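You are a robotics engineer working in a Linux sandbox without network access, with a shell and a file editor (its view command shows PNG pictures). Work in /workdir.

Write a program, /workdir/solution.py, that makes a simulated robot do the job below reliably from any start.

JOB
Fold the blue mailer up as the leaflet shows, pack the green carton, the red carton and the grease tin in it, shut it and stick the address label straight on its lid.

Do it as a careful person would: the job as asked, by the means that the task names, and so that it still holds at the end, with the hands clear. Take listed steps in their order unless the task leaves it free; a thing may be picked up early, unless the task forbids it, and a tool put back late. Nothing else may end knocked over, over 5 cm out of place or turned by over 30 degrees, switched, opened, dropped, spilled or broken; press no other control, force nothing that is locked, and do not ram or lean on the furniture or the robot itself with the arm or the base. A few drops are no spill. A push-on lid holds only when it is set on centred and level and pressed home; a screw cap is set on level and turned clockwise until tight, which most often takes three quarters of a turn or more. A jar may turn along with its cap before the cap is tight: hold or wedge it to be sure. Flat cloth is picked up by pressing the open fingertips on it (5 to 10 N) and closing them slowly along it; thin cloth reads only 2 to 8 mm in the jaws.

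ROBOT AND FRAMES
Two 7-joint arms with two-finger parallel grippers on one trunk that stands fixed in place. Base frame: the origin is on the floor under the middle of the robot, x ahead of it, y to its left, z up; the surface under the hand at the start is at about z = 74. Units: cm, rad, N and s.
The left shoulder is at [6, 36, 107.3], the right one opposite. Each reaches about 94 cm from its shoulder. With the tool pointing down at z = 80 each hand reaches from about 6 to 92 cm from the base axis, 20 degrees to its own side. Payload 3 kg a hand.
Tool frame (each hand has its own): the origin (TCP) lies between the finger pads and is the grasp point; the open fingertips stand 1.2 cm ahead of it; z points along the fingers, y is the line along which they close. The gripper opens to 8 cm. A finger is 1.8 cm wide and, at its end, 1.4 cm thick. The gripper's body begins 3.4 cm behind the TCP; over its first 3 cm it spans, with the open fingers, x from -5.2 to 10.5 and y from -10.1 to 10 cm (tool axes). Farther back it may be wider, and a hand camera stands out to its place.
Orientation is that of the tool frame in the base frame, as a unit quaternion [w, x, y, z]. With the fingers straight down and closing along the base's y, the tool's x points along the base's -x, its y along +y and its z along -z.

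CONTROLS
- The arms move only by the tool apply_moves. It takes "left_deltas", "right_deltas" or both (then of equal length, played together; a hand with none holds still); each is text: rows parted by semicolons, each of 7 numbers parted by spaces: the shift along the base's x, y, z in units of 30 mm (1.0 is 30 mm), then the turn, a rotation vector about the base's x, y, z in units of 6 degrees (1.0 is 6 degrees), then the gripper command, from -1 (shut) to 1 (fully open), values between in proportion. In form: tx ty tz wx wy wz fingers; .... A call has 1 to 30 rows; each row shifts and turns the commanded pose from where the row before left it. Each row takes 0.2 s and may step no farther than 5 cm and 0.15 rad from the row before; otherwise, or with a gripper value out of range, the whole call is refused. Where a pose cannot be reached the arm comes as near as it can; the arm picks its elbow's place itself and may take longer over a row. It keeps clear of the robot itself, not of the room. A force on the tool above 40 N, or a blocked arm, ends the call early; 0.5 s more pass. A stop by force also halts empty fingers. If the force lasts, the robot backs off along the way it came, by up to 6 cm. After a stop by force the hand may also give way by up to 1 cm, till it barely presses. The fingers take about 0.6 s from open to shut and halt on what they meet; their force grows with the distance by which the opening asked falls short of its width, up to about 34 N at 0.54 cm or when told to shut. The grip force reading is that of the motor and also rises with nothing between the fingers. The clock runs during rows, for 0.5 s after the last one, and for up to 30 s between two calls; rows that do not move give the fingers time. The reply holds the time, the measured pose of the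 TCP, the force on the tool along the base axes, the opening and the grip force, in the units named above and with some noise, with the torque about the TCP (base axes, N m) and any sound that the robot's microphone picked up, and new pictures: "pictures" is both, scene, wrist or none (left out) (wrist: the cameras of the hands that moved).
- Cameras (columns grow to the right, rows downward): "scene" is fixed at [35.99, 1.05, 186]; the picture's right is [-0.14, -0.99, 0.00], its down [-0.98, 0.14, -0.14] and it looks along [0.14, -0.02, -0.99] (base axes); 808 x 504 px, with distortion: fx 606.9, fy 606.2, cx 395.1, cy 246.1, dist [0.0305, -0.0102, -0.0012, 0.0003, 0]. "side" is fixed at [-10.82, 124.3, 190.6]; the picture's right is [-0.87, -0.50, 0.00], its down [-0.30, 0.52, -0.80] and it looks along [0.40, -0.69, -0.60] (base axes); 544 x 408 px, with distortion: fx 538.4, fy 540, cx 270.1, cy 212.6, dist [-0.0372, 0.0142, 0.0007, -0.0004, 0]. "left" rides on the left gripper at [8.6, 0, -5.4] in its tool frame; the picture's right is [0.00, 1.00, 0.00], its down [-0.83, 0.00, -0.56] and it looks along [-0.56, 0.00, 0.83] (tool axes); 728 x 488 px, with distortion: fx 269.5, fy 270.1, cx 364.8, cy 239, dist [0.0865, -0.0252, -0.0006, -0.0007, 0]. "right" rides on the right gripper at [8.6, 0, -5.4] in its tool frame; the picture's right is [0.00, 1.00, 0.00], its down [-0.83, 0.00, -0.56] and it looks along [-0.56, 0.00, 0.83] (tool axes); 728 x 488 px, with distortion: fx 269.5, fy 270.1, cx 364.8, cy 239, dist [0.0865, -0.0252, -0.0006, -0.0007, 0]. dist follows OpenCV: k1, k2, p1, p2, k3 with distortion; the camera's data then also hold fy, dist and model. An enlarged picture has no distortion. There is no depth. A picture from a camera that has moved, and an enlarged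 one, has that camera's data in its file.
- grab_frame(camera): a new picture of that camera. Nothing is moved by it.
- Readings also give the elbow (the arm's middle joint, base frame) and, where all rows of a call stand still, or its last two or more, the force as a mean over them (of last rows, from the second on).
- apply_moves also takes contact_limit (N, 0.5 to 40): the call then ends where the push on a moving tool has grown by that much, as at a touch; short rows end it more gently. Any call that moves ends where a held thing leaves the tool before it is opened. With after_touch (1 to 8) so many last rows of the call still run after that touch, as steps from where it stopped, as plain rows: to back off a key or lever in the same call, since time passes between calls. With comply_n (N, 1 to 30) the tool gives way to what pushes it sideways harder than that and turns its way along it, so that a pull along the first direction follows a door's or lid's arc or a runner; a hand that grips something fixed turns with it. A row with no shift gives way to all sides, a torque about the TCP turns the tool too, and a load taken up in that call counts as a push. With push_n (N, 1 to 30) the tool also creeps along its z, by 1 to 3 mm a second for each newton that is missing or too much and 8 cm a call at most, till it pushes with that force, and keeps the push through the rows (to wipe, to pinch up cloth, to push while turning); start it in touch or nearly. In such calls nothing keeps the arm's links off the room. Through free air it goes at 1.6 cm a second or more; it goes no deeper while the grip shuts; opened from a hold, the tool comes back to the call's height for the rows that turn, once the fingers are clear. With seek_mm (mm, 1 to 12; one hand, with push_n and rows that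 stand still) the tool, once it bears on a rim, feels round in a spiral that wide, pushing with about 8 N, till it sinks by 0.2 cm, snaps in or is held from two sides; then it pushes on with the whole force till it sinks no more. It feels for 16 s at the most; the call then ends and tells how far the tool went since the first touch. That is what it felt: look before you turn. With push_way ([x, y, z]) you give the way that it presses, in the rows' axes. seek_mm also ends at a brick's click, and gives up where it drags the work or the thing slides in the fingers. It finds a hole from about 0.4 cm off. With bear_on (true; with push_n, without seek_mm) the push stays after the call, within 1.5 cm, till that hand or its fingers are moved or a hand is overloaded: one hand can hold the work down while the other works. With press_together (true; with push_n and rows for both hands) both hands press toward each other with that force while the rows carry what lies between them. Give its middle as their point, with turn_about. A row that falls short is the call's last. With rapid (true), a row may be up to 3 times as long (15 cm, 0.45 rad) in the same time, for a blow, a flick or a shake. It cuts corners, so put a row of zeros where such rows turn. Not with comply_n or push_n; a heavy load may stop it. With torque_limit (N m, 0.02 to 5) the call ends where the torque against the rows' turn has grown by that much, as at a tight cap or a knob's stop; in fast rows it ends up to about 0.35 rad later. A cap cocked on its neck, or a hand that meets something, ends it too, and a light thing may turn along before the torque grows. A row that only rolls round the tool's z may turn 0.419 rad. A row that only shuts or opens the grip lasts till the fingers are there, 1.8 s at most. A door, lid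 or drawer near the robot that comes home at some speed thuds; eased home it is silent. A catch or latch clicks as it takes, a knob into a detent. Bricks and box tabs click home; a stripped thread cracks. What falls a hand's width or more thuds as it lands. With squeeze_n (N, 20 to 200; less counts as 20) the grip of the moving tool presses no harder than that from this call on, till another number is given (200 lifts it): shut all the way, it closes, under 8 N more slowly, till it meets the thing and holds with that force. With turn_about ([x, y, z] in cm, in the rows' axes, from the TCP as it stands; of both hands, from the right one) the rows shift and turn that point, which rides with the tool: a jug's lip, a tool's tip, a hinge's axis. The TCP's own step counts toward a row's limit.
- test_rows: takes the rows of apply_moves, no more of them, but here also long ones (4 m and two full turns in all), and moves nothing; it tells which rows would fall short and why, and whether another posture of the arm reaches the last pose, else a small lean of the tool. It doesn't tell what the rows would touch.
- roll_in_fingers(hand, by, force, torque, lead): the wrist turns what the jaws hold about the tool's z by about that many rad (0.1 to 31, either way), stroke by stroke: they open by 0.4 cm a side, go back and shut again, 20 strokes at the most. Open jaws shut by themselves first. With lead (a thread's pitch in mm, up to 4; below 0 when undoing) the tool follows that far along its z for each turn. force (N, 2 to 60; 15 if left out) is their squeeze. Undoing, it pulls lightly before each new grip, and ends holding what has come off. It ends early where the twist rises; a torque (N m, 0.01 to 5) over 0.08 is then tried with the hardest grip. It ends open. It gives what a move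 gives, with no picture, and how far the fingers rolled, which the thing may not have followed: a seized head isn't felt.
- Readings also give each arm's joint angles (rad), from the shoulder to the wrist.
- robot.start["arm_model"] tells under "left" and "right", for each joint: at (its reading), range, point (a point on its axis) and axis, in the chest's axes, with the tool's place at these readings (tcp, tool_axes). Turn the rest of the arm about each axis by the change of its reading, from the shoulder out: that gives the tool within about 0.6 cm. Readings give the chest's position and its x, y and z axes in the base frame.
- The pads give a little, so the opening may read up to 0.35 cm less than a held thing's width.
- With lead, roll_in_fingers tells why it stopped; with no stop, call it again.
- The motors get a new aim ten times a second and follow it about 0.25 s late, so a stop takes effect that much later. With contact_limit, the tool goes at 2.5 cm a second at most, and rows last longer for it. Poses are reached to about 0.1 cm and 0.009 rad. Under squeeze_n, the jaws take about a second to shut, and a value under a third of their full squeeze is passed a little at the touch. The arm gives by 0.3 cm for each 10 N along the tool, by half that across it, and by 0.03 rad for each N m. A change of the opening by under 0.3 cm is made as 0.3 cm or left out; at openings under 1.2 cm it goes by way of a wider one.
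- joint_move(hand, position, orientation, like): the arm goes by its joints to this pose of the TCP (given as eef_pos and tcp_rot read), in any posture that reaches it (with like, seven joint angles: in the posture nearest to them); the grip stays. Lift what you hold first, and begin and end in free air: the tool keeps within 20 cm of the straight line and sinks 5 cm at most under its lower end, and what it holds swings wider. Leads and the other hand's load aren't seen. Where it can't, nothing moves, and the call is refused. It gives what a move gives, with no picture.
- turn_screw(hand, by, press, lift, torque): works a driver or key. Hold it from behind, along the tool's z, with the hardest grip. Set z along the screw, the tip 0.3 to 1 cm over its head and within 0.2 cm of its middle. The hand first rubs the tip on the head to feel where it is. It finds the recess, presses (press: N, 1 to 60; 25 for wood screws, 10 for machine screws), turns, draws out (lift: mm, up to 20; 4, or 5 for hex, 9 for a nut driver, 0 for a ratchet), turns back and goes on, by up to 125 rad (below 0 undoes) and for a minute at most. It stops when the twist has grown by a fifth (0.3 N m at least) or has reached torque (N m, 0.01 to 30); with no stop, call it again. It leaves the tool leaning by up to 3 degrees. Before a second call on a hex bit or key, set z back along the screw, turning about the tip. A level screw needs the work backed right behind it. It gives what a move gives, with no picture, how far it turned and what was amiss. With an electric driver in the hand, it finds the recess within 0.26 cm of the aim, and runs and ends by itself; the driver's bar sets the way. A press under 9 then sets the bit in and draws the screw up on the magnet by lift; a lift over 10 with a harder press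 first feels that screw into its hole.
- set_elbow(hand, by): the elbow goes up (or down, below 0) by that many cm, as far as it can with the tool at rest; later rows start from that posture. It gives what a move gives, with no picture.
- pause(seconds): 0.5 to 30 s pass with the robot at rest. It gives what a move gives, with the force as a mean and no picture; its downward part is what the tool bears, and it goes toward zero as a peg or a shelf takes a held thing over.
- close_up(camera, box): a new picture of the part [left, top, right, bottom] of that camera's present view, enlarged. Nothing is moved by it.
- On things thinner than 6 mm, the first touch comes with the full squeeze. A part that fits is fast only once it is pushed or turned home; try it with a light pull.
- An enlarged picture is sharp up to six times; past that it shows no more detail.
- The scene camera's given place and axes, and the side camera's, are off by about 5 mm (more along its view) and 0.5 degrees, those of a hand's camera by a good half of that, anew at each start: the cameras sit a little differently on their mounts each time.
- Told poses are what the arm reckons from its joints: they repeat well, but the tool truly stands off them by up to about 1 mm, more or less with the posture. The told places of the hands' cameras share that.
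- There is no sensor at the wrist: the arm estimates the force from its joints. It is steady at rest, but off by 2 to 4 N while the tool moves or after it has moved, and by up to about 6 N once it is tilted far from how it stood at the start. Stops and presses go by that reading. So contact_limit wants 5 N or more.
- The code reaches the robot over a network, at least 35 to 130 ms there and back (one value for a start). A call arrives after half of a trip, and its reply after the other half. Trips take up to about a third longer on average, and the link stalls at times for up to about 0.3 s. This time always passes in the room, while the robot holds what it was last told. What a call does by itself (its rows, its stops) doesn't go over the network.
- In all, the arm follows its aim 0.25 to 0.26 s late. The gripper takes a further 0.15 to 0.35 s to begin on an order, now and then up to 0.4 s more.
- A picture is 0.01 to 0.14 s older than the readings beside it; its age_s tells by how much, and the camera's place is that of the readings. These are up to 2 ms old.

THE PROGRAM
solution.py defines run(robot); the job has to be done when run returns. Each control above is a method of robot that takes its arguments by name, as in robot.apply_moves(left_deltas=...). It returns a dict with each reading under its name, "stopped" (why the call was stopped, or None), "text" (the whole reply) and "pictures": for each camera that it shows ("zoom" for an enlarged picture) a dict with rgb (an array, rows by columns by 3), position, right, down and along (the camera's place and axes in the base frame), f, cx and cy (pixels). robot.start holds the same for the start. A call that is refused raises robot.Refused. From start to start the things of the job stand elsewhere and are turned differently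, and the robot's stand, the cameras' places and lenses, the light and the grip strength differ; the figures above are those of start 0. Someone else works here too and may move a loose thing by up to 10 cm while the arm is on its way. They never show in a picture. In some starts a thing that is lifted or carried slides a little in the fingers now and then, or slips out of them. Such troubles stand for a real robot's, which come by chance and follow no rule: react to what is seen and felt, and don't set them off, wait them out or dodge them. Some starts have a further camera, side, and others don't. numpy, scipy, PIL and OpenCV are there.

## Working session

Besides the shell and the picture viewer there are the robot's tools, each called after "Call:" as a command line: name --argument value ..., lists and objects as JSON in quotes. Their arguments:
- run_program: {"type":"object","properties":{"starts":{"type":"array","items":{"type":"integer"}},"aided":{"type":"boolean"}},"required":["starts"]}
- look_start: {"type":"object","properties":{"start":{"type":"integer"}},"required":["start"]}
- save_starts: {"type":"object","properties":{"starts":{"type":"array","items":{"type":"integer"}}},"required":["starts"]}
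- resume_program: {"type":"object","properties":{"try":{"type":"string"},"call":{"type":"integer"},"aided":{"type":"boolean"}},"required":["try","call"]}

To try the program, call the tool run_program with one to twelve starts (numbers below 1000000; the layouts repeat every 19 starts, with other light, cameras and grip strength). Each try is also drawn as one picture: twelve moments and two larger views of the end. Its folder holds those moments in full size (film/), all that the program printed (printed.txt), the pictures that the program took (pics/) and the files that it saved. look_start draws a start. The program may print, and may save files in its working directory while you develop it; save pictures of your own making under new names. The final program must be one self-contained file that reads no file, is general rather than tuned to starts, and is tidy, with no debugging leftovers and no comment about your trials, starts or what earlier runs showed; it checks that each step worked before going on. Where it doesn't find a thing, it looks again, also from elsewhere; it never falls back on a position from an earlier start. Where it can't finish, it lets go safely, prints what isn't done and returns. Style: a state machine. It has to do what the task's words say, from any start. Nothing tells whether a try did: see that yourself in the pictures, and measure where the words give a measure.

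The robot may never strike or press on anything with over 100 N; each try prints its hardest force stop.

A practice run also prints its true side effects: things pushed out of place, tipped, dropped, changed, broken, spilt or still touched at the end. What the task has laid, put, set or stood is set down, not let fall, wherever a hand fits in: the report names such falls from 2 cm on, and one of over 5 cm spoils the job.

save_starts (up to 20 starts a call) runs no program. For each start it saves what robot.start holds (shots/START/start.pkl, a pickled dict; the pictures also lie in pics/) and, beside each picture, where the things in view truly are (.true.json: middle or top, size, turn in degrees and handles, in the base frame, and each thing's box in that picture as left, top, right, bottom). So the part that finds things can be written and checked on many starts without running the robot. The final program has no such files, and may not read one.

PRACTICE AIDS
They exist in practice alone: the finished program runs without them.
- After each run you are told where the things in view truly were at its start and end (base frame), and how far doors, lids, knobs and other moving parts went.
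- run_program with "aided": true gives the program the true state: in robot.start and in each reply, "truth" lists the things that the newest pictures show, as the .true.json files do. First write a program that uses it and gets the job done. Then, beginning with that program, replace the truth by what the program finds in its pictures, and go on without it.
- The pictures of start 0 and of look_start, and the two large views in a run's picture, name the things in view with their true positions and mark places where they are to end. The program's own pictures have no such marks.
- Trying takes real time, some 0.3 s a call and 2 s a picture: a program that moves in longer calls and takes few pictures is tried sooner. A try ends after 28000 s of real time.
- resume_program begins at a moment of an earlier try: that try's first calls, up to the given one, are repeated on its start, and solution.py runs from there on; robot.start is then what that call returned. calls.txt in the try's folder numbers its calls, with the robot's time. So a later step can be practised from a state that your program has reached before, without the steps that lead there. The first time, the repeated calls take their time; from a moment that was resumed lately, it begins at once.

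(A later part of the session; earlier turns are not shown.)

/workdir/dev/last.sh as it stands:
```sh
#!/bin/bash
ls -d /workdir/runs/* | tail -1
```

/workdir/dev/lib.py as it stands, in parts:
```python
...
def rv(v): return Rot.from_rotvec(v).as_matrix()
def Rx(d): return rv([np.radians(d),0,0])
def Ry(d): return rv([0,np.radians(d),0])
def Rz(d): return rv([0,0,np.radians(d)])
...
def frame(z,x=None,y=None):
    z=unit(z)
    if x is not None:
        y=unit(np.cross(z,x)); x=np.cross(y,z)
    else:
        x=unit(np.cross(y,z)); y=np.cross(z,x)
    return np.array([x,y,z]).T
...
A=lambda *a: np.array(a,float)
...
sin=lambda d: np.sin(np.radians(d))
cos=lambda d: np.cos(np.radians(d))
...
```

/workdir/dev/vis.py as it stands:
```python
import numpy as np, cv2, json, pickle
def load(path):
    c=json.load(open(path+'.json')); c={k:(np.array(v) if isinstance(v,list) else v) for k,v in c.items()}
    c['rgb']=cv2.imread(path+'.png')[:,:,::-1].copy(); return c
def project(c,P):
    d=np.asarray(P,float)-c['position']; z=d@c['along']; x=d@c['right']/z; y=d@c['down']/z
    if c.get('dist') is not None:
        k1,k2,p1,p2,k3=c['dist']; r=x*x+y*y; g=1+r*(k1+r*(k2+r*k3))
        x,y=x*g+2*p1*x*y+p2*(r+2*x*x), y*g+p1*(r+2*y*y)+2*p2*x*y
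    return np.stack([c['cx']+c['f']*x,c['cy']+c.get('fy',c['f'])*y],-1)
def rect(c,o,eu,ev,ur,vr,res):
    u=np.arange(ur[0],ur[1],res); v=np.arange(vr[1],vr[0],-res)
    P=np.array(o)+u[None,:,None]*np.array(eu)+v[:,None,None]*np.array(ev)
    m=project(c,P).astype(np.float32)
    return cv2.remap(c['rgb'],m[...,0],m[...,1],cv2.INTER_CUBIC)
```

```bash
cd /workdir; cat $(dev/last.sh)/log.txt
```

```text
#1 t=3.4 | l err [ 0.01  0.05 -0.04] 0.005 F [1.8, -0.2, 0.1] o 8.00 g 0.2 | r err [-0.1  -0.06 -0.03] 0.003 F [-0.7, -1.0, 0.5] o 0.00 g 30.8 
#2 t=6.8 | l err [ 0.06  0.04 -0.01] 0.004 F [0.8, -1.7, -0.6] o 8.00 g 0.2 
#3 t=12.3 | l err [0.13 0.   0.54] 0.001 F [-4.9, 2.6, 14.2] o 8.00 g 0.0 
#4 t=16.9 | r err [-0.08 -0.02  0.04] 0.002 F [-1.8, 0.2, 1.2] o 0.00 g 31.0 
#5 t=19.5 | r err [-0.19 -0.03  0.03] 0.005 F [-4.1, 0.0, 3.8] o 0.00 g 30.5 
[  2.64 -12.34  -0.05]
#6 t=20.9 | r err [-0.17 -0.04 -0.05] 0.002 F [-3.0, 0.2, -0.4] o 0.00 g 31.0 
      >>   ([56.6, 8.0, 74.1], -94.0, 0) F=2.2
#8 t=22.3 | r err [-0.2  -0.05 -0.14] 0.003 F [-3.5, -1.2, -1.7] o 0.00 g 30.7 
      >> a7  ([56.6, 8.0, 74.1], -94.0, 0) F=5.1
#10 t=23.8 | r err [-0.03 -0.   -0.06] 0.003 F [-0.3, -1.1, 0.2] o 0.00 g 30.7 
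      >>   ([56.7, 8.0, 74.1], -94.0, 0) 
#12 t=25.2 | r err [-0.17  0.04 -0.09] 0.003 F [-0.5, 0.2, 0.2] o 0.00 g 30.9 
      >>   ([56.7, 8.0, 74.1], -94.0, 0) 
#14 t=26.6 | r err [-0.09  0.03 -0.11] 0.003 F [-1.0, 0.8, -0.6] o 0.00 g 30.8 
      >> a30  ([56.7, 8.0, 74.1], -94.0, 0) 
#16 t=28.1 | r err [-0.11  0.02 -0.03] 0.003 F [-1.9, -0.4, -0.3] o 0.00 g 30.9 
      >>   ([56.7, 8.0, 74.1], -94.0, 0) 
#18 t=29.5 | r err [-0.07  0.03 -0.08] 0.002 F [-1.6, -0.5, -0.3] o 0.00 g 31.0 
      >>   ([56.7, 8.0, 74.1], -94.0, 0) 
#20 t=31.9 | r err [-0.12  0.05 -0.1 ] 0.003 F [-0.8, 0.4, -0.1] o 0.00 g 31.2 
      >>  rest ([56.7, 8.0, 74.1], -94.0, 0) 
#22 t=33.5 | l err [ 0.08  0.02 -0.09] 0.003 F [0.7, -0.7, -1.2] o 8.00 g 0.0 
#23 t=35.9 | r err [-0.08  0.02 -0.1 ] 0.005 F [-1.2, 1.4, 0.6] o 0.00 g 31.3 
#24 t=39.4 | l err [0.04 0.03 0.01] 0.005 F [0.9, -1.1, -0.6] o 0.00 g 31.3 
#25 t=42.8 | r err [-0.25 -0.96 -0.01] 0.069 F [-1.2, 1.1, -0.4] o 8.00 g 0.0  nd out of reach, approached as far as the arm can: row 14 (row 14: the arm would meet the other arm; short by 1.1 cm and 0.07 rad)
HALT
      >> halt  ([56.6, 8.0, 74.2], -94.0, 0) 
```

```bash
cd /workdir; cat > dev/lay.py <<'EOF'
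import sys,glob; sys.path.insert(0,'/workdir/dev')
from vis import *
def things(i):
    th={}
    for f in glob.glob(f'/workdir/shots/{i}/pics/*.true.json'):
        for t in json.load(open(f))['things']: th[t['name']]=t
    return th
EDGE={0:28.5,1:25.5,2:38,3:24,4:29.5,5:29,6:43.5,7:34,8:40,9:29,10:40,11:25.5,12:39.5,13:39.5,14:34.5,15:39,16:34,17:34.5,18:40}
if __name__=='__main__':
  for i in range(19):
    th=things(i); s=''
    for n in ('blue mailer','order board','address label'):
        t=th.get(n)
        s+=' | %s'%(t and (t['centre'][:2],t['yaw']),)
    b=th.get('order board')
    if b:
        a=np.radians(b['yaw']); s+=' board ymin %.1f'%(b['centre'][1]-abs(np.sin(a))*6-abs(np.cos(a))*12.5)
    print(i,EDGE[i],s,th['blue mailer']['size'])
EOF
python3 dev/lay.py
```

```text
0 28.5  | ([46.0, 2.7], -73.0) | ([55.2, 36.4], -100.0) | ([48.1, -36.6], -85.0) board ymin 28.3 [19.6, 11.3, 0.3]
1 25.5  | ([43.3, -1.0], -92.0) | ([41.1, 29.6], -87.0) | ([39.4, -39.8], -73.0) board ymin 23.0 [19.6, 11.3, 0.3]
2 38  | ([50.7, -6.4], -97.0) | ([59.4, 26.9], 86.0) | ([62.2, -43.7], -81.0) board ymin 20.0 [19.6, 11.3, 0.3]
3 24  | ([35.5, 7.5], -100.0) | ([42.5, 39.8], -81.0) | ([45.2, -30.9], -99.0) board ymin 31.9 [19.6, 11.3, 0.3]
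4 29.5  | ([41.6, -3.1], -74.0) | ([56.9, 31.3], 96.0) | ([45.9, -39.8], -90.0) board ymin 24.0 [19.6, 11.3, 0.3]
5 29  | ([46.9, 9.5], -95.0) | None | ([48.2, -30.2], -97.0) [19.6, 11.3, 0.3]
6 43.5  | ([56.3, 16.5], -111.0) | None | ([63.2, -23.8], -121.0) [19.6, 11.3, 0.3]
7 34  | ([51.0, 11.7], -63.0) | ([66.5, 42.5], 79.0) | ([49.0, -30.3], -67.0) board ymin 34.2 [19.6, 11.3, 0.3]
8 40  | ([56.4, 8.1], -94.0) | ([58.3, 46.4], -177.0) | ([64.0, -29.9], -85.0) board ymin 33.6 [19.6, 11.3, 0.3]
9 29  | ([46.0, 3.1], -100.0) | ([47.3, 34.5], -85.0) | ([47.0, -31.1], -101.0) board ymin 27.4 [19.6, 11.3, 0.3]
10 40  | ([56.6, -2.1], -100.0) | ([57.3, 30.2], -90.0) | ([54.9, -37.3], -99.0) board ymin 24.2 [19.6, 11.3, 0.3]
11 25.5  | ([38.0, 4.2], -73.0) | ([40.3, 34.6], -94.0) | ([47.4, -32.6], -116.0) board ymin 27.7 [19.6, 11.3, 0.3]
12 39.5  | ([55.1, -4.8], -95.0) | ([57.7, 26.5], 96.0) | ([56.4, -44.8], -79.0) board ymin 19.2 [19.6, 11.3, 0.3]
13 39.5  | ([52.3, -2.0], -116.0) | ([62.5, 27.8], 83.0) | ([54.0, -44.9], -76.0) board ymin 20.3 [19.6, 11.3, 0.3]
14 34.5  | ([51.8, -2.1], -97.0) | ([49.5, 42.6], -32.0) | ([59.1, -28.8], -100.0) board ymin 28.8 [19.6, 11.3, 0.3]
15 39  | ([58.1, -3.0], -80.0) | ([56.0, 34.7], 177.0) | ([64.0, -36.3], -88.0) board ymin 21.9 [19.6, 11.3, 0.3]
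16 34  | ([47.3, 5.5], -108.0) | ([58.0, 36.8], -110.0) | ([53.1, -34.6], -90.0) board ymin 26.9 [19.6, 11.3, 0.3]
17 34.5  | ([46.3, 6.4], -72.0) | ([53.1, 41.6], -96.0) | ([50.1, -26.1], -121.0) board ymin 34.3 [19.6, 11.3, 0.3]
18 40  | ([51.8, -6.1], -64.0) | ([57.1, 27.6], -91.0) | ([58.6, -43.2], -100.0) board ymin 21.4 [19.6, 11.3, 0.3]
```

```bash
cd /workdir; cat > dev/geo.py <<'EOF'
# ---- panel model (flat coordinates, cm)
CARD=.3
def _mir(P): return [(-u,v) for u,v in P]
def _sym(P): return P+_mir(P)[::-1]
PANEL={'floor':(None,None,None,_sym([(9.83,-5.66),(9.83,5.66)])),
 'F':('floor',(0,-5.66),(0,-1),_sym([(9.58,-5.66),(9.58,-12.56)])),
 'B':('floor',(0,5.66),(0,1),_sym([(9.58,5.66),(9.58,12.6)])),
 'lid':('B',(0,12.59),(0,1),_sym([(8.8,12.59),(8.8,23.58)])),
 'tuck':('lid',(0,23.53),(0,1),_sym([(8.26,23.53),(8.26,27.7),(7.6,29.2),(6.1,29.88)]))}
for _s,_n in((1,'R'),(-1,'L')):
    _m=(lambda P:P) if _s>0 else _mir
    PANEL[_n+'o']=('floor',(9.83*_s,0),(_s,0),_m([(9.83,-5.8),(16.85,-5.8),(16.85,5.8),(9.83,5.8)]))
    PANEL[_n+'t']=(_n+'o',(16.73*_s,0),(_s,0),_m([(16.73,-5.42),(17.41,-5.4),(17.41,5.4),(16.73,5.42)]))
    PANEL[_n+'i']=(_n+'t',(17.41*_s,0),(_s,0),_m([(17.41,-5.4),(24.16,-5.1),(24.16,5.1),(17.41,5.4)]))
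    PANEL[_n+'F']=('F',(9.48*_s,0),(_s,0),_m([(9.48,-12.38),(12.3,-12.2),(14.8,-10.8),(14.8,-6.35),(14.35,-5.96),(9.48,-5.96)]))
    PANEL[_n+'B']=('B',(9.48*_s,0),(_s,0),_m([(9.48,12.38),(12.3,12.2),(14.8,10.8),(14.8,6.35),(14.35,5.96),(9.48,5.96)]))
    PANEL[_n+'w']=('lid',(8.7*_s,0),(_s,0),_m([(8.7,12.83),(9.7,12.95),(10.7,13.35),(11.8,14.05),(12.9,15.1),(13.9,16.3),(14.72,17.5),(14.72,20.8),(8.7,22.93)]))
UP=A(0,0,1)
def placed(name,ang):
    """R,t that take flat coordinates of this panel to the mailer frame"""
    par,piv,out,_=PANEL[name]
    if par is None: return np.eye(3),np.zeros(3)
    R,t=placed(par,ang); p=A(*piv,CARD/2)
    Q=rv(np.cross(A(*out,0),UP)*np.radians(ang.get(name,0)))
    return R@Q,t+R@(p-Q@p)
def spot(name,ang,u,v,z=0):
    R,t=placed(name,ang); return R@A(u,v,z)+t
def finger_pts(g,sides):
    z=np.arange(1.28,-2.6,-.1)
    hx=np.interp(-z,[-1.28,-.93,.67,2.57],[.55,.87,.87,1.0]); th=np.interp(-z,[.67,2.57],[1.45,2.8])
    return np.array([[sx*hx[i],s*(g/2+k*th[i]),z[i]] for i in range(len(z)) for s in sides for sx in(-1,1) for k in(0,1)])
def touch(name,ang,R,g,sides,w,r,L,gap=0):
    """TCP (mailer frame) at which the fingers touch the outer face; the tip's nearest corner is r from the hinge, its middle at w along it"""
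    _,piv,out,_=PANEL[name]; out=A(*out,0); al=np.abs(np.cross(out,UP))
    Q,t=placed(name,ang); P=finger_pts(g,sides)@R.T@Q   # flat coordinates, relative to the TCP
    n=4*len(sides); pr=A(*piv,0)@out
    rad=P@out; a=r-rad[:n].min(); rad=rad+a
    p=out*(pr+a)+al*(w-(P[:n]@al).mean())-UP*(P[rad<=L,2].max()+gap)
    return Q@p+t
def hand_pts(g):
    def box(x,y,z,s=.6):
        G=np.stack(np.meshgrid(*[np.linspace(a,b,max(2,int((b-a)/s)+1)) for a,b in(x,y,z)],indexing='ij'),-1)
        m=np.ones(G.shape[:3],bool); m[1:-1,1:-1,1:-1]=False; return G[m]
    a=np.linspace(0,6.28,40)
    return {'finger':finger_pts(g,(1,-1)),'body':box((-2.2,2.2),(-10.2,10.2),(-11,-3.4)),'block':box((-5.3,-2.2),(-1.5,1.5),(-9.2,-4.6)),
      'cam':np.vstack([box((7.4,11.1),(-2.2,2.2),(-9.5,-6.3)),box((8.5,9.8),(-2.2,2.2),(-6.3,-5.2)),box((2,8),(-1,1),(-11.5,-9.5))]),
      'link7':np.array([[4.6*np.cos(t),4.6*np.sin(t),z] for t in a for z in np.arange(-26,-11,1.)])}
def dist_panel(name,ang,P):
    R,t=placed(name,ang); q=(P-t)@R; poly=np.array(PANEL[name][3]); a=poly; e=np.roll(poly,-1,0)-a
    d=q[:,None,:2]-a; k=np.clip((d*e).sum(-1)/(e*e).sum(-1),0,1); de=np.linalg.norm(d-k[...,None]*e,axis=-1).min(1)
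    cr=e[:,0]*d[...,1]-e[:,1]*d[...,0]; ins=(cr>=0).all(1)|(cr<=0).all(1)
    return np.hypot(np.where(ins,0,de),np.maximum(0,np.abs(q[:,2]-.15)-.15))
def clear(p,R,g,ang,lim=1.0):
    out=[]
    for part,P in hand_pts(g).items():
        P=P@R.T+p
        if P[:,2].min()<lim and part!='finger': out.append('%s-table %.1f'%(part,P[:,2].min()))
        for n in PANEL:
            d=dist_panel(n,ang,P).min()
            if d<lim: out.append('%s-%s %.1f'%(part,n,d))
    return ' '.join(out)
def hand(az,lean=0,roll=0):
    """tool down, camera toward azimuth az (0 = +u, -90 = front); lean toward the camera; roll leans toward az+90"""
    return Rz(az)@Rx(-roll)@Ry(lean)@frame(A(0,0,-1),x=A(1,0,0))
def wp(M,p,R,g=None,n=1): return (M.p(p),M.R@R,g,n)
def down(f,z0,zend): # slow approach
    n=int(np.ceil((z0+.4-zend)/.05))
    return [f(z0+3),f(z0+.9),f(z0+.4,3),f(z0+.4,1),f(zend,n)]
EOF
cat > dev/b.sh <<'EOF'
#!/bin/bash
cat /workdir/dev/lib.py /workdir/dev/geo.py "$@" > /workdir/solution.py
EOF
cat > dev/c1.py <<'EOF'
print(hand(0), hand(0)@A(0,1,0), hand(-90,20)[:,2], hand(0,0,20)[:,2])
print('front')
for t,az,ln in ((45,0,0),(55,-30,5),(65,-60,12),(75,-90,20),(90,-90,25),(110,-90,30),(138,-90,30)):
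    ang={'F':t}; R=hand(az,ln); p=touch('F',ang,R,0,(1,-1),2.6,5.7,6.9); print(t,p,clear(p,R,0,ang))
print('back')
for t,az,ln in ((40,0,10),(50,0,25),(70,0,30),(90,0,30),(110,0,30),(125,0,30),(138,0,30)):
    ang={'F':82,'B':t}; R=hand(az,ln); p=touch('Rw',ang,R,0,(1,-1),21.0,2.3,6); print(t,p,clear(p,R,0,ang))
print('RF ear')
for e in (0,20,45,70,90,110,125):
    ang={'F':82,'B':82,'RF':e}; R=hand(-90); p=touch('RF',ang,R,8,(-1,),-9.2,3.8,5.3); print(e,p,clear(p,R,8,ang))
print('RB ear')
for e,az,ln in ((0,0,35),(20,-20,35),(45,-45,35),(70,-70,30),(90,-90,25),(110,-90,25),(125,-90,25)):
    ang={'F':82,'B':82,'RF':70,'RB':e}; R=hand(az,ln); p=touch('RB',ang,R,8,(1,),9.2,3.8,5.3); print(e,p,clear(p,R,8,ang))
EOF
cat dev/lib.py dev/geo.py dev/c1.py > /tmp/c.py; cd /tmp; python3 c.py
```

```text
[[ 1.  0.  0.]
 [ 0. -1.  0.]
 [ 0.  0. -1.]] [ 0. -1.  0.] [-0.    0.34 -0.94] [ 0.   -0.34 -0.94]
front
45 [  2.6  -12.05   4.55] finger-F 0.0
55 [  2.7  -11.42   5.42] finger-F 0.0
65 [  2.73 -10.17   6.14] finger-F 0.0
75 [ 2.6  -8.53  6.65] finger-F 0.0
90 [ 2.6  -6.97  7.24] finger-F 0.0
110 [ 2.6  -4.68  7.18] finger-F 0.0
138 [ 2.6  -1.84  5.63] finger-F 0.0
back
40 [11.76 20.58  7.5 ] finger-Rw 0.0 body-Rw 0.2 block-lid 0.9 block-tuck 0.0
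50 [12.04 19.16 10.01] finger-Rw 0.4 body-Rw 0.7 block-tuck 0.9
70 [12.12 14.71 14.29] 
90 [12.12  8.57 16.6 ] 
110 [12.12  2.1  16.29] finger-Rw 0.2
125 [12.12 -1.91 14.68] finger-Rw 0.0
138 [12.12 -4.85 12.51] finger-Rw 0.1
RF ear
0 [ 9.28 -7.8   4.7 ] finger-F 0.1 finger-RF 0.2
20 [ 9.76 -6.27  4.92] finger-F 0.3 finger-RF 0.3
45 [ 9.3  -4.08  5.23] finger-RF 0.3
70 [ 7.43 -2.31  5.48] finger-RF 0.0
90 [ 5.63 -1.85  5.54] finger-RF 0.0
110 [ 4.24 -1.53  5.58] finger-RF 0.0
125 [ 3.07 -1.69  5.56] finger-RF 0.0
RB ear
0 [14.46 12.96  4.41] finger-RB 0.7
20 [16.42 10.69  4.66] finger-RB 0.6
45 [17.5   7.19  4.96] finger-RB 0.5 block-Rw 0.5
70 [17.17  3.79  5.24] finger-RB 0.6 body-RF 0.7
90 [16.04  1.39  5.41] finger-RB 0.8
110 [13.62  1.1   5.45] finger-RB 0.0
125 [12.43  1.29  5.42] finger-RB 0.0
```

```bash
cd /workdir; ls; ls dev; cat dev/lib.py; cat dev/geo.py; cat dev/b.sh dev/last.sh
```

```text
dev
pics
runs
shots
solution.py
start0
v
b.sh
c1.py
e1.py
e10.py
e11.py
e12.py
e13.py
e2.py
e3.py
e4.py
e5.py
e6.py
e7.py
e8.py
e9.py
geo.py
geo1.py
last.sh
lay.py
lib.py
mont.py
vis.py
import numpy as np, json, cv2, time
from scipy.spatial.transform import Rotation as Rot
np.set_printoptions(precision=2,suppress=True,linewidth=200)
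LOG=open('log.txt','w')
def log(*a):
    print(*a,file=LOG); LOG.flush()
def save(name,p):
    cv2.imwrite(name+'.png',p['rgb'][:,:,::-1])
    json.dump({k:(v.tolist() if hasattr(v,'tolist') else v) for k,v in p.items() if k!='rgb'},open(name+'.json','w'))
def q2R(q): return Rot.from_quat([q[1],q[2],q[3],q[0]]).as_matrix()
def R2q(R):
    q=Rot.from_matrix(R).as_quat(); return [float(q[3]),float(q[0]),float(q[1]),float(q[2])]
def rv(v): return Rot.from_rotvec(v).as_matrix()
def Rx(d): return rv([np.radians(d),0,0])
def Ry(d): return rv([0,np.radians(d),0])
def Rz(d): return rv([0,0,np.radians(d)])
def unit(v): v=np.array(v,float); return v/np.linalg.norm(v)
def frame(z,x=None,y=None):
    z=unit(z)
    if x is not None:
        y=unit(np.cross(z,x)); x=np.cross(y,z)
    else:
        x=unit(np.cross(y,z)); y=np.cross(z,x)
    return np.array([x,y,z]).T
DOWN=np.array([[-1,0,0],[0,1,0],[0,0,-1.]])
A=lambda *a: np.array(a,float)
class Halt(Exception): pass
class Bot:
    strict=True
    def __init__(s,robot):
        s.r=robot; s.s=dict(robot.start); s.n=0
        s.cmd={h:s.pose(h) for h in('left','right')}
        s.g={h:s.s[h+'_opening'] for h in('left','right')}
        s.truth={}
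        s.upd(robot.start)
    def upd(s,r):
        s.s.update({k:v for k,v in r.items()})
        for t in r.get('truth') or []: s.truth[t['name']]=t
    def pose(s,h): return np.array(s.s[h+'_eef_pos'],float),q2R(s.s[h+'_tcp_rot'])
    def call(s,name,**k):
        r=getattr(s.r,name)(**k); s.n+=1; s.upd(r); return r
    def move(s,step=3.0,ang=0.12,**k):
        """left=[(p,R,opening[,nrows]),...]"""
        paths={h:k.pop(h) for h in('left','right') if h in k}
        for h in paths:
            if isinstance(paths[h],tuple): paths[h]=[paths[h]]
        n=max(len(p) for p in paths.values())
        cur={h:s.cmd[h] for h in paths}; g=dict(s.g); seq={h:[] for h in paths}
        for i in range(n):
            m=1; tg={}
            for h,pa in paths.items():
                w=pa[min(i,len(pa)-1)]
                p=cur[h][0] if w[0] is None else np.array(w[0],float)
                R=cur[h][1] if len(w)<2 or w[1] is None else w[1]
                if len(w)>2 and w[2] is not None: g[h]=w[2]
                wv=Rot.from_matrix(R@cur[h][1].T).as_rotvec()
                m=max(m,int(np.ceil(np.linalg.norm(p-cur[h][0])/step-1e-6)),int(np.ceil(np.linalg.norm(wv)/ang-1e-6)))
                if len(w)>3 and i<len(pa): m=max(m,w[3])
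                tg[h]=(p,R,wv)
            for h,(p,R,wv) in tg.items():
                for j in range(1,m+1):
                    seq[h].append((cur[h][0]+(p-cur[h][0])*j/m, rv(wv*j/m)@cur[h][1], g[h]))
                cur[h]=(p,R)
        N=len(next(iter(seq.values())))
        for a in range(0,N,30):
            args=dict(k)
            for h in paths:
                p0,R0=s.cmd[h]; rows=[]
                for p,R,gg in seq[h][a:a+30]:
                    w=Rot.from_matrix(R@R0.T).as_rotvec()
                    rows.append(' '.join('%.5f'%x for x in list((p-p0)/3)+list(np.degrees(w)/6)+[min(1,max(-1,gg/4-1))]))
                    p0,R0=p,R; s.g[h]=gg
                s.cmd[h]=(p0,R0); args[h+'_deltas']=';'.join(rows)
            r=s.call('apply_moves',**args)
            ex=[l for l in r['text'].split('\n') if not l.startswith(('left_','right_','chest','clock','stopped','stops so far')) and 'joints allow' not in l]
            log('#%d t=%.1f'%(s.n,r['clock']),*['| %s err %s %.3f F %s o %.2f g %.1f'%(h[0],np.array(r[h+'_eef_pos'])-s.cmd[h][0],np.linalg.norm(Rot.from_matrix(s.pose(h)[1]@s.cmd[h][1].T).as_rotvec()),r[h+'_force'],r[h+'_opening'],r[h+'_grip_force']) for h in paths],(r['stopped'] or '')[:95],*[e[-130:] for e in ex])
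            s.bad=bool(r['stopped']) or 'out of reach' in r['text'] or any(np.linalg.norm(s.pose(h)[0]-s.cmd[h][0])>.45+.035*np.linalg.norm(r[h+'_force']) for h in paths)
            if s.bad:
                for h in paths: s.cmd[h]=s.pose(h)
                if s.strict and not k.get('contact_limit'): raise Halt()
                break
        return r
    def snap(s,cam,name=None):
        p=s.call('grab_frame',camera=cam)['pictures'][cam]
        if name: save(name,p)
        return p
    def zoom(s,cam,box,name=None):
        p=s.call('close_up',camera=cam,box=[int(x) for x in box])['pictures']['zoom']
        if name: save(name,p)
        return p
    def zoom_at(s,cam,P,rad,name=None):
        c=s.r.start['pictures'][cam] if cam in s.r.start.get('pictures',{}) and cam in('scene','side') else None
        if c is None:
            if cam in('scene','side'):
                if not hasattr(s,'c_'+cam): setattr(s,'c_'+cam,s.snap(cam))
                c=getattr(s,'c_'+cam)
            else:
                p,R=s.pose(cam); c=dict(position=p+R@A(8.6,0,-5.4),right=R@A(0,1,0),down=R@A(-.83,0,-.56),along=R@A(-.56,0,.83),f=269.5,cx=364.8,cy=239,rgb=np.zeros((488,728)))
        d=np.array(P)-c['position']; z=d@c['along']; x=c['cx']+c['f']*(d@c['right'])/z; y=c['cy']+c['f']*(d@c['down'])/z; r=c['f']*rad/z
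        H,W=c['rgb'].shape[:2]
        return s.zoom(cam,[max(0,x-r*1.4),max(0,y-r),min(W,x+r*1.4),min(H,y+r)],name)
PIV={'back wall':(0,5.66),'front wall':(0,-5.66),'left outer wall':(-9.83,0),'right outer wall':(9.83,0)}
FLAT={'back wall':(0,5.66),'front wall':(0,-5.66),'left outer wall':(-9.83,0),'right outer wall':(9.83,0),
 'left inner wall':(-17.41,0),'right inner wall':(17.41,0),'left wall top':(-16.73,0),'right wall top':(16.73,0),'lid':(0,12.59),'tuck flap':(0,23.53),
 'left back ear':(-9.48,9.19),'right back ear':(9.48,9.19),'left front ear':(-9.48,-9.19),'right front ear':(9.48,-9.19),'left lid wing':(-8.7,17.9),'right lid wing':(8.7,17.9)}
class Fr:
    def __init__(s,x,y,yaw,z=74.0): s.o=A(x,y,z); s.R=Rz(yaw); s.yaw=yaw
    def p(s,*a): return s.o+s.R@(A(*a) if len(a)==3 else np.array(a[0],float))
    def inv(s,p): return s.R.T@(np.array(p)-s.o)
    def tip(s,tip,R,g=None,n=1,off=(0,0,1.2)):
        """waypoint that puts the tool point off at tip (mailer frame)"""
        Rb=s.R@R
        return (s.p(tip)-Rb@A(*off),Rb,g,n)
def truth_frame(b,flat=False):
    m=b.truth['blue mailer']; P=[(0,0)]; Q=[m['centre'][:2]]
    for n,uv in (FLAT if flat else PIV).items():
        t=b.truth.get('blue mailer '+n)
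        if t: P.append(uv); Q.append(t['pivot'][:2])
    P=np.array(P,float);Q=np.array(Q,float); a=P-P.mean(0); c=Q-Q.mean(0)
    w=30.0
    yaw=np.degrees(np.arctan2((a[:,0]*c[:,1]-a[:,1]*c[:,0]).sum()+w*np.sin(np.radians(m['yaw'])),(a*c).sum()+w*np.cos(np.radians(m['yaw']))))
    o=Q.mean(0)-Rz(yaw)[:2,:2]@P.mean(0)
    return Fr(o[0],o[1],yaw)
SHORT={'back wall':'B','front wall':'F','left outer wall':'Lo','right outer wall':'Ro','left inner wall':'Li','right inner wall':'Ri','left wall top':'Lt','right wall top':'Rt','lid':'lid','tuck flap':'tuck','left back ear':'LB','right back ear':'RB','left front ear':'LF','right front ear':'RF','left lid wing':'Lw','right lid wing':'Rw'}
def state(b,cams=('scene',),name=None,tag=''):
    b.truth={}
    for c in cams: b.snap(c,name and name+'_'+c)
    m=b.truth.get('blue mailer')
    log('   STATE',tag,name or '',m and (m['centre'],m['yaw'],m['tilt']),' '.join('%s=%g'%(SHORT[n],b.truth['blue mailer '+n]['now']) for n in SHORT if 'blue mailer '+n in b.truth and abs(b.truth['blue mailer '+n]['now'])>0.4))
# hand orientations in the mailer frame, named for the side that the camera stands on
def H(cam,lean=(0,0)):
    x={'F':A(0,-1,0),'B':A(0,1,0),'L':A(-1,0,0),'R':A(1,0,0)}[cam]
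    R=frame(A(0,0,-1),x=x)
    return Ry(lean[0])@Rx(-lean[1])@R
def tipof(b,M,h,off=(0,0,1.2)): return M.inv(b.pose(h)[0]+b.pose(h)[1]@A(*off))
def angs(b): return ' '.join('%s=%g'%(SHORT[n],b.truth['blue mailer '+n]['now']) for n in SHORT if 'blue mailer '+n in b.truth and abs(b.truth['blue mailer '+n]['now'])>0.4)
def peek(b,cam,name=None,tag='',at=None,rad=10):
    b.truth={}
    if at is None: b.snap(cam,name)
    else: b.zoom_at(cam,at,rad,name)
    m=b.truth.get('blue mailer')
    log('      >>',name or '',tag,m and (m['centre'],m['yaw'],m['tilt']),angs(b))
sin=lambda d: np.sin(np.radians(d))
cos=lambda d: np.cos(np.radians(d))

def run(robot):
    b=Bot(robot)
    try: main(b)
    except Halt:
        log('HALT'); peek(b,'scene','halt')
# ---- panel model (flat coordinates, cm)
CARD=.3
def _mir(P): return [(-u,v) for u,v in P]
def _sym(P): return P+_mir(P)[::-1]
PANEL={'floor':(None,None,None,_sym([(9.83,-5.66),(9.83,5.66)])),
 'F':('floor',(0,-5.66),(0,-1),_sym([(9.58,-5.66),(9.58,-12.56)])),
 'B':('floor',(0,5.66),(0,1),_sym([(9.58,5.66),(9.58,12.6)])),
 'lid':('B',(0,12.59),(0,1),_sym([(8.8,12.59),(8.8,23.58)])),
 'tuck':('lid',(0,23.53),(0,1),_sym([(8.26,23.53),(8.26,27.7),(7.6,29.2),(6.1,29.88)]))}
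for _s,_n in((1,'R'),(-1,'L')):
    _m=(lambda P:P) if _s>0 else _mir
    PANEL[_n+'o']=('floor',(9.83*_s,0),(_s,0),_m([(9.83,-5.8),(16.85,-5.8),(16.85,5.8),(9.83,5.8)]))
    PANEL[_n+'t']=(_n+'o',(16.73*_s,0),(_s,0),_m([(16.73,-5.42),(17.41,-5.4),(17.41,5.4),(16.73,5.42)]))
    PANEL[_n+'i']=(_n+'t',(17.41*_s,0),(_s,0),_m([(17.41,-5.4),(24.16,-5.1),(24.16,5.1),(17.41,5.4)]))
    PANEL[_n+'F']=('F',(9.48*_s,0),(_s,0),_m([(9.48,-12.38),(12.3,-12.2),(14.8,-10.8),(14.8,-6.35),(14.35,-5.96),(9.48,-5.96)]))
    PANEL[_n+'B']=('B',(9.48*_s,0),(_s,0),_m([(9.48,12.38),(12.3,12.2),(14.8,10.8),(14.8,6.35),(14.35,5.96),(9.48,5.96)]))
    PANEL[_n+'w']=('lid',(8.7*_s,0),(_s,0),_m([(8.7,12.83),(9.7,12.95),(10.7,13.35),(11.8,14.05),(12.9,15.1),(13.9,16.3),(14.72,17.5),(14.72,20.8),(8.7,22.93)]))
UP=A(0,0,1)
def placed(name,ang):
    """R,t that take flat coordinates of this panel to the mailer frame"""
    par,piv,out,_=PANEL[name]
    if par is None: return np.eye(3),np.zeros(3)
    R,t=placed(par,ang); p=A(*piv,CARD/2)
    Q=rv(np.cross(A(*out,0),UP)*np.radians(ang.get(name,0)))
    return R@Q,t+R@(p-Q@p)
def spot(name,ang,u,v,z=0):
    R,t=placed(name,ang); return R@A(u,v,z)+t
def finger_pts(g,sides):
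    z=np.arange(1.28,-2.6,-.1)
    hx=np.interp(-z,[-1.28,-.93,.67,2.57],[.55,.87,.87,1.0]); th=np.interp(-z,[.67,2.57],[1.45,2.8])
    return np.array([[sx*hx[i],s*(g/2+k*th[i]),z[i]] for i in range(len(z)) for s in sides for sx in(-1,1) for k in(0,1)])
def touch(name,ang,R,g,sides,w,r,L,gap=0):
    """TCP (mailer frame) at which the fingers touch the outer face; the tip's nearest corner is r from the hinge, its middle at w along it"""
    _,piv,out,_=PANEL[name]; out=A(*out,0); al=np.abs(np.cross(out,UP))
    Q,t=placed(name,ang); P=finger_pts(g,sides)@R.T@Q   # flat coordinates, relative to the TCP
    n=4*len(sides); pr=A(*piv,0)@out
    rad=P@out; a=r-rad[:n].min(); rad=rad+a
    p=out*(pr+a)+al*(w-(P[:n]@al).mean())-UP*(P[rad<=L,2].max()+gap)
    return Q@p+t
def hand_pts(g):
    def box(x,y,z,s=.6):
        G=np.stack(np.meshgrid(*[np.linspace(a,b,max(2,int((b-a)/s)+1)) for a,b in(x,y,z)],indexing='ij'),-1)
        m=np.ones(G.shape[:3],bool); m[1:-1,1:-1,1:-1]=False; return G[m]
    a=np.linspace(0,6.28,40)
    return {'finger':finger_pts(g,(1,-1)),'body':box((-2.2,2.2),(-10.2,10.2),(-11,-3.4)),'block':box((-5.3,-2.2),(-1.5,1.5),(-9.2,-4.6)),
      'cam':np.vstack([box((7.4,11.1),(-2.2,2.2),(-9.5,-6.3)),box((8.5,9.8),(-2.2,2.2),(-6.3,-5.2)),box((2,8),(-1,1),(-11.5,-9.5))]),
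      'link7':np.array([[4.6*np.cos(t),4.6*np.sin(t),z] for t in a for z in np.arange(-26,-11,1.)])}
def dist_panel(name,ang,P):
    R,t=placed(name,ang); q=(P-t)@R; poly=np.array(PANEL[name][3]); a=poly; e=np.roll(poly,-1,0)-a
    d=q[:,None,:2]-a; k=np.clip((d*e).sum(-1)/(e*e).sum(-1),0,1); de=np.linalg.norm(d-k[...,None]*e,axis=-1).min(1)
    cr=e[:,0]*d[...,1]-e[:,1]*d[...,0]; ins=(cr>=0).all(1)|(cr<=0).all(1)
    return np.hypot(np.where(ins,0,de),np.maximum(0,np.abs(q[:,2]-.15)-.15))
def clear(p,R,g,ang,lim=1.0):
    out=[]
    for part,P in hand_pts(g).items():
        P=P@R.T+p
        if P[:,2].min()<lim and part!='finger': out.append('%s-table %.1f'%(part,P[:,2].min()))
        for n in PANEL:
            d=dist_panel(n,ang,P).min()
            if d<lim: out.append('%s-%s %.1f'%(part,n,d))
    return ' '.join(out)
def hand(az,lean=0,roll=0):
    """tool down, camera toward azimuth az (0 = +u, -90 = front); lean toward the camera; roll leans toward az+90"""
    return Rz(az)@Rx(-roll)@Ry(lean)@frame(A(0,0,-1),x=A(1,0,0))
def wp(M,p,R,g=None,n=1): return (M.p(p),M.R@R,g,n)
def down(f,z0,zend): # slow approach
    n=int(np.ceil((z0+.4-zend)/.05))
    return [f(z0+3),f(z0+.9),f(z0+.4,3),f(z0+.4,1),f(zend,n)]
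#!/bin/bash
cat /workdir/dev/lib.py /workdir/dev/geo.py "$@" > /workdir/solution.py
#!/bin/bash
ls -d /workdir/runs/* | tail -1
```

```bash
cd /workdir; cat dev/e13.py; cat dev/c1.py; cat dev/lay.py; cat dev/vis.py; ls runs
```

```text
def down(f,z0,zend): # slow approach
    n=int(np.ceil((z0+.4-zend)/.05))
    return [f(z0+3),f(z0+.9),f(z0+.4,3),f(z0+.4,1),f(zend,n)]
def main(b):
    M=truth_frame(b,True)
    RH=H('B',(0,22))
    hold=lambda z,n=1,v=3.0: M.tip((-1.0,v,z),RH,8,n,(0.85,0,1.28))
    b.move(right=M.tip((14,-18,12),H('R'),0),left=M.tip((-14,6,12),H('L'),8))
    b.move(left=hold(10))
    b.move(left=down(hold,.15,-.3))
    R=H('R'); sgn=np.sign((R@A(0,1,0))[1])
    f=lambda v,z,n=1: M.tip((2.6,v,z),R,0,n,(0,sgn*1.45,1.28))
    b.move(right=down(lambda z,n=1:f(-13.4,z,n),0,-.08))
    b.move(right=[f(-12.6,-.08,4),f(-12.15,-.08,6)])
    log(tipof(b,M,'right',(0,sgn*1.45,1.28)))
    for t,c in ((3,.45),(7,.5),(12,.5),(20,.5),(30,.5),(40,.5),(50,.5)):
        b.move(right=f(-5.66-(6.9-c)*cos(t),-.08+(6.9-c)*sin(t),4))
        peek(b,'left','a%d'%t if t in (7,30) else None)
    b.move(right=[f(-15,5,5),f(-15,12)])
    peek(b,'left',None,'rest')
    b.move(left=[hold(3,2),hold(10)])
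    M=truth_frame(b)
    hold=lambda z,n=1: M.tip((4,0.5,z),H('F'),8,n,(0,0,1.28))
    b.move(right=M.tip((20,0,15),H('R'),0))
    b.move(left=M.tip((-14,24,15),H('L'),0))
    hold=lambda z,n=1: M.tip((-4,2.5,z),H('F'),8,n,(0,0,1.28))
    b.move(right=hold(12)); b.move(right=down(hold,.33,-.25))
    R=Rz(19.5)@H('L'); sgn=-np.sign((R@A(0,1,0))[1]); nrm=Rz(19.5)@A(0,1,0)
    P=A(-11,22.12,0)
    f=lambda c,t,n=1,z=0: M.tip(A(0,5.66,-.08+z)+Rx(t)@(P-c*nrm-A(0,5.66,0)),R,0,n,(0,sgn*1.45,1.28))
    b.move(left=down(lambda z,n=1:f(-.8,0,n,z+.08),0,-.08))
    b.move(left=[f(0,0,4),f(.35,0,5)])
    for t,c in ((2,.35),(5,.4),(10,.45),(20,.5),(30,.5),(40,.5)):
        b.move(left=f(c,t,5))
        peek(b,'scene','b%d'%t if t in (5,30) else None)
    b.move(left=[f(-4,30,5)])
    peek(b,'scene',None,'rest')
print(hand(0), hand(0)@A(0,1,0), hand(-90,20)[:,2], hand(0,0,20)[:,2])
print('front')
for t,az,ln in ((45,0,0),(55,-30,5),(65,-60,12),(75,-90,20),(90,-90,25),(110,-90,30),(138,-90,30)):
    ang={'F':t}; R=hand(az,ln); p=touch('F',ang,R,0,(1,-1),2.6,5.7,6.9); print(t,p,clear(p,R,0,ang))
print('back')
for t,az,ln in ((40,0,10),(50,0,25),(70,0,30),(90,0,30),(110,0,30),(125,0,30),(138,0,30)):
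    ang={'F':82,'B':t}; R=hand(az,ln); p=touch('Rw',ang,R,0,(1,-1),21.0,2.3,6); print(t,p,clear(p,R,0,ang))
print('RF ear')
for e in (0,20,45,70,90,110,125):
    ang={'F':82,'B':82,'RF':e}; R=hand(-90); p=touch('RF',ang,R,8,(-1,),-9.2,3.8,5.3); print(e,p,clear(p,R,8,ang))
print('RB ear')
for e,az,ln in ((0,0,35),(20,-20,35),(45,-45,35),(70,-70,30),(90,-90,25),(110,-90,25),(125,-90,25)):
    ang={'F':82,'B':82,'RF':70,'RB':e}; R=hand(az,ln); p=touch('RB',ang,R,8,(1,),9.2,3.8,5.3); print(e,p,clear(p,R,8,ang))
import sys,glob; sys.path.insert(0,'/workdir/dev')
from vis import *
def things(i):
    th={}
    for f in glob.glob(f'/workdir/shots/{i}/pics/*.true.json'):
        for t in json.load(open(f))['things']: th[t['name']]=t
    return th
EDGE={0:28.5,1:25.5,2:38,3:24,4:29.5,5:29,6:43.5,7:34,8:40,9:29,10:40,11:25.5,12:39.5,13:39.5,14:34.5,15:39,16:34,17:34.5,18:40}
if __name__=='__main__':
  for i in range(19):
    th=things(i); s=''
    for n in ('blue mailer','order board','address label'):
        t=th.get(n)
        s+=' | %s'%(t and (t['centre'][:2],t['yaw']),)
    b=th.get('order board')
    if b:
        a=np.radians(b['yaw']); s+=' board ymin %.1f'%(b['centre'][1]-abs(np.sin(a))*6-abs(np.cos(a))*12.5)
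    print(i,EDGE[i],s,th['blue mailer']['size'])
import numpy as np, cv2, json, pickle
def load(path):
    c=json.load(open(path+'.json')); c={k:(np.array(v) if isinstance(v,list) else v) for k,v in c.items()}
    c['rgb']=cv2.imread(path+'.png')[:,:,::-1].copy(); return c
def project(c,P):
    d=np.asarray(P,float)-c['position']; z=d@c['along']; x=d@c['right']/z; y=d@c['down']/z
    if c.get('dist') is not None:
        k1,k2,p1,p2,k3=c['dist']; r=x*x+y*y; g=1+r*(k1+r*(k2+r*k3))
        x,y=x*g+2*p1*x*y+p2*(r+2*x*x), y*g+p1*(r+2*y*y)+2*p2*x*y
    return np.stack([c['cx']+c['f']*x,c['cy']+c.get('fy',c['f'])*y],-1)
def rect(c,o,eu,ev,ur,vr,res):
    u=np.arange(ur[0],ur[1],res); v=np.arange(vr[1],vr[0],-res)
    P=np.array(o)+u[None,:,None]*np.array(eu)+v[:,None,None]*np.array(ev)
    m=project(c,P).astype(np.float32)
    return cv2.remap(c['rgb'],m[...,0],m[...,1],cv2.INTER_CUBIC)
002_start0
003_start0
004_start9
005_start9
006_start9
007_start9
008_start9
009_start9
010_start9
011_start9
012_start9
013_start9
014_start9
015_start9
016_start9
017_start8
018_start8
019_start8
020_start8
021_start8
022_start8
023_start8
024_start8
025_start8
026_start8
027_start8
```

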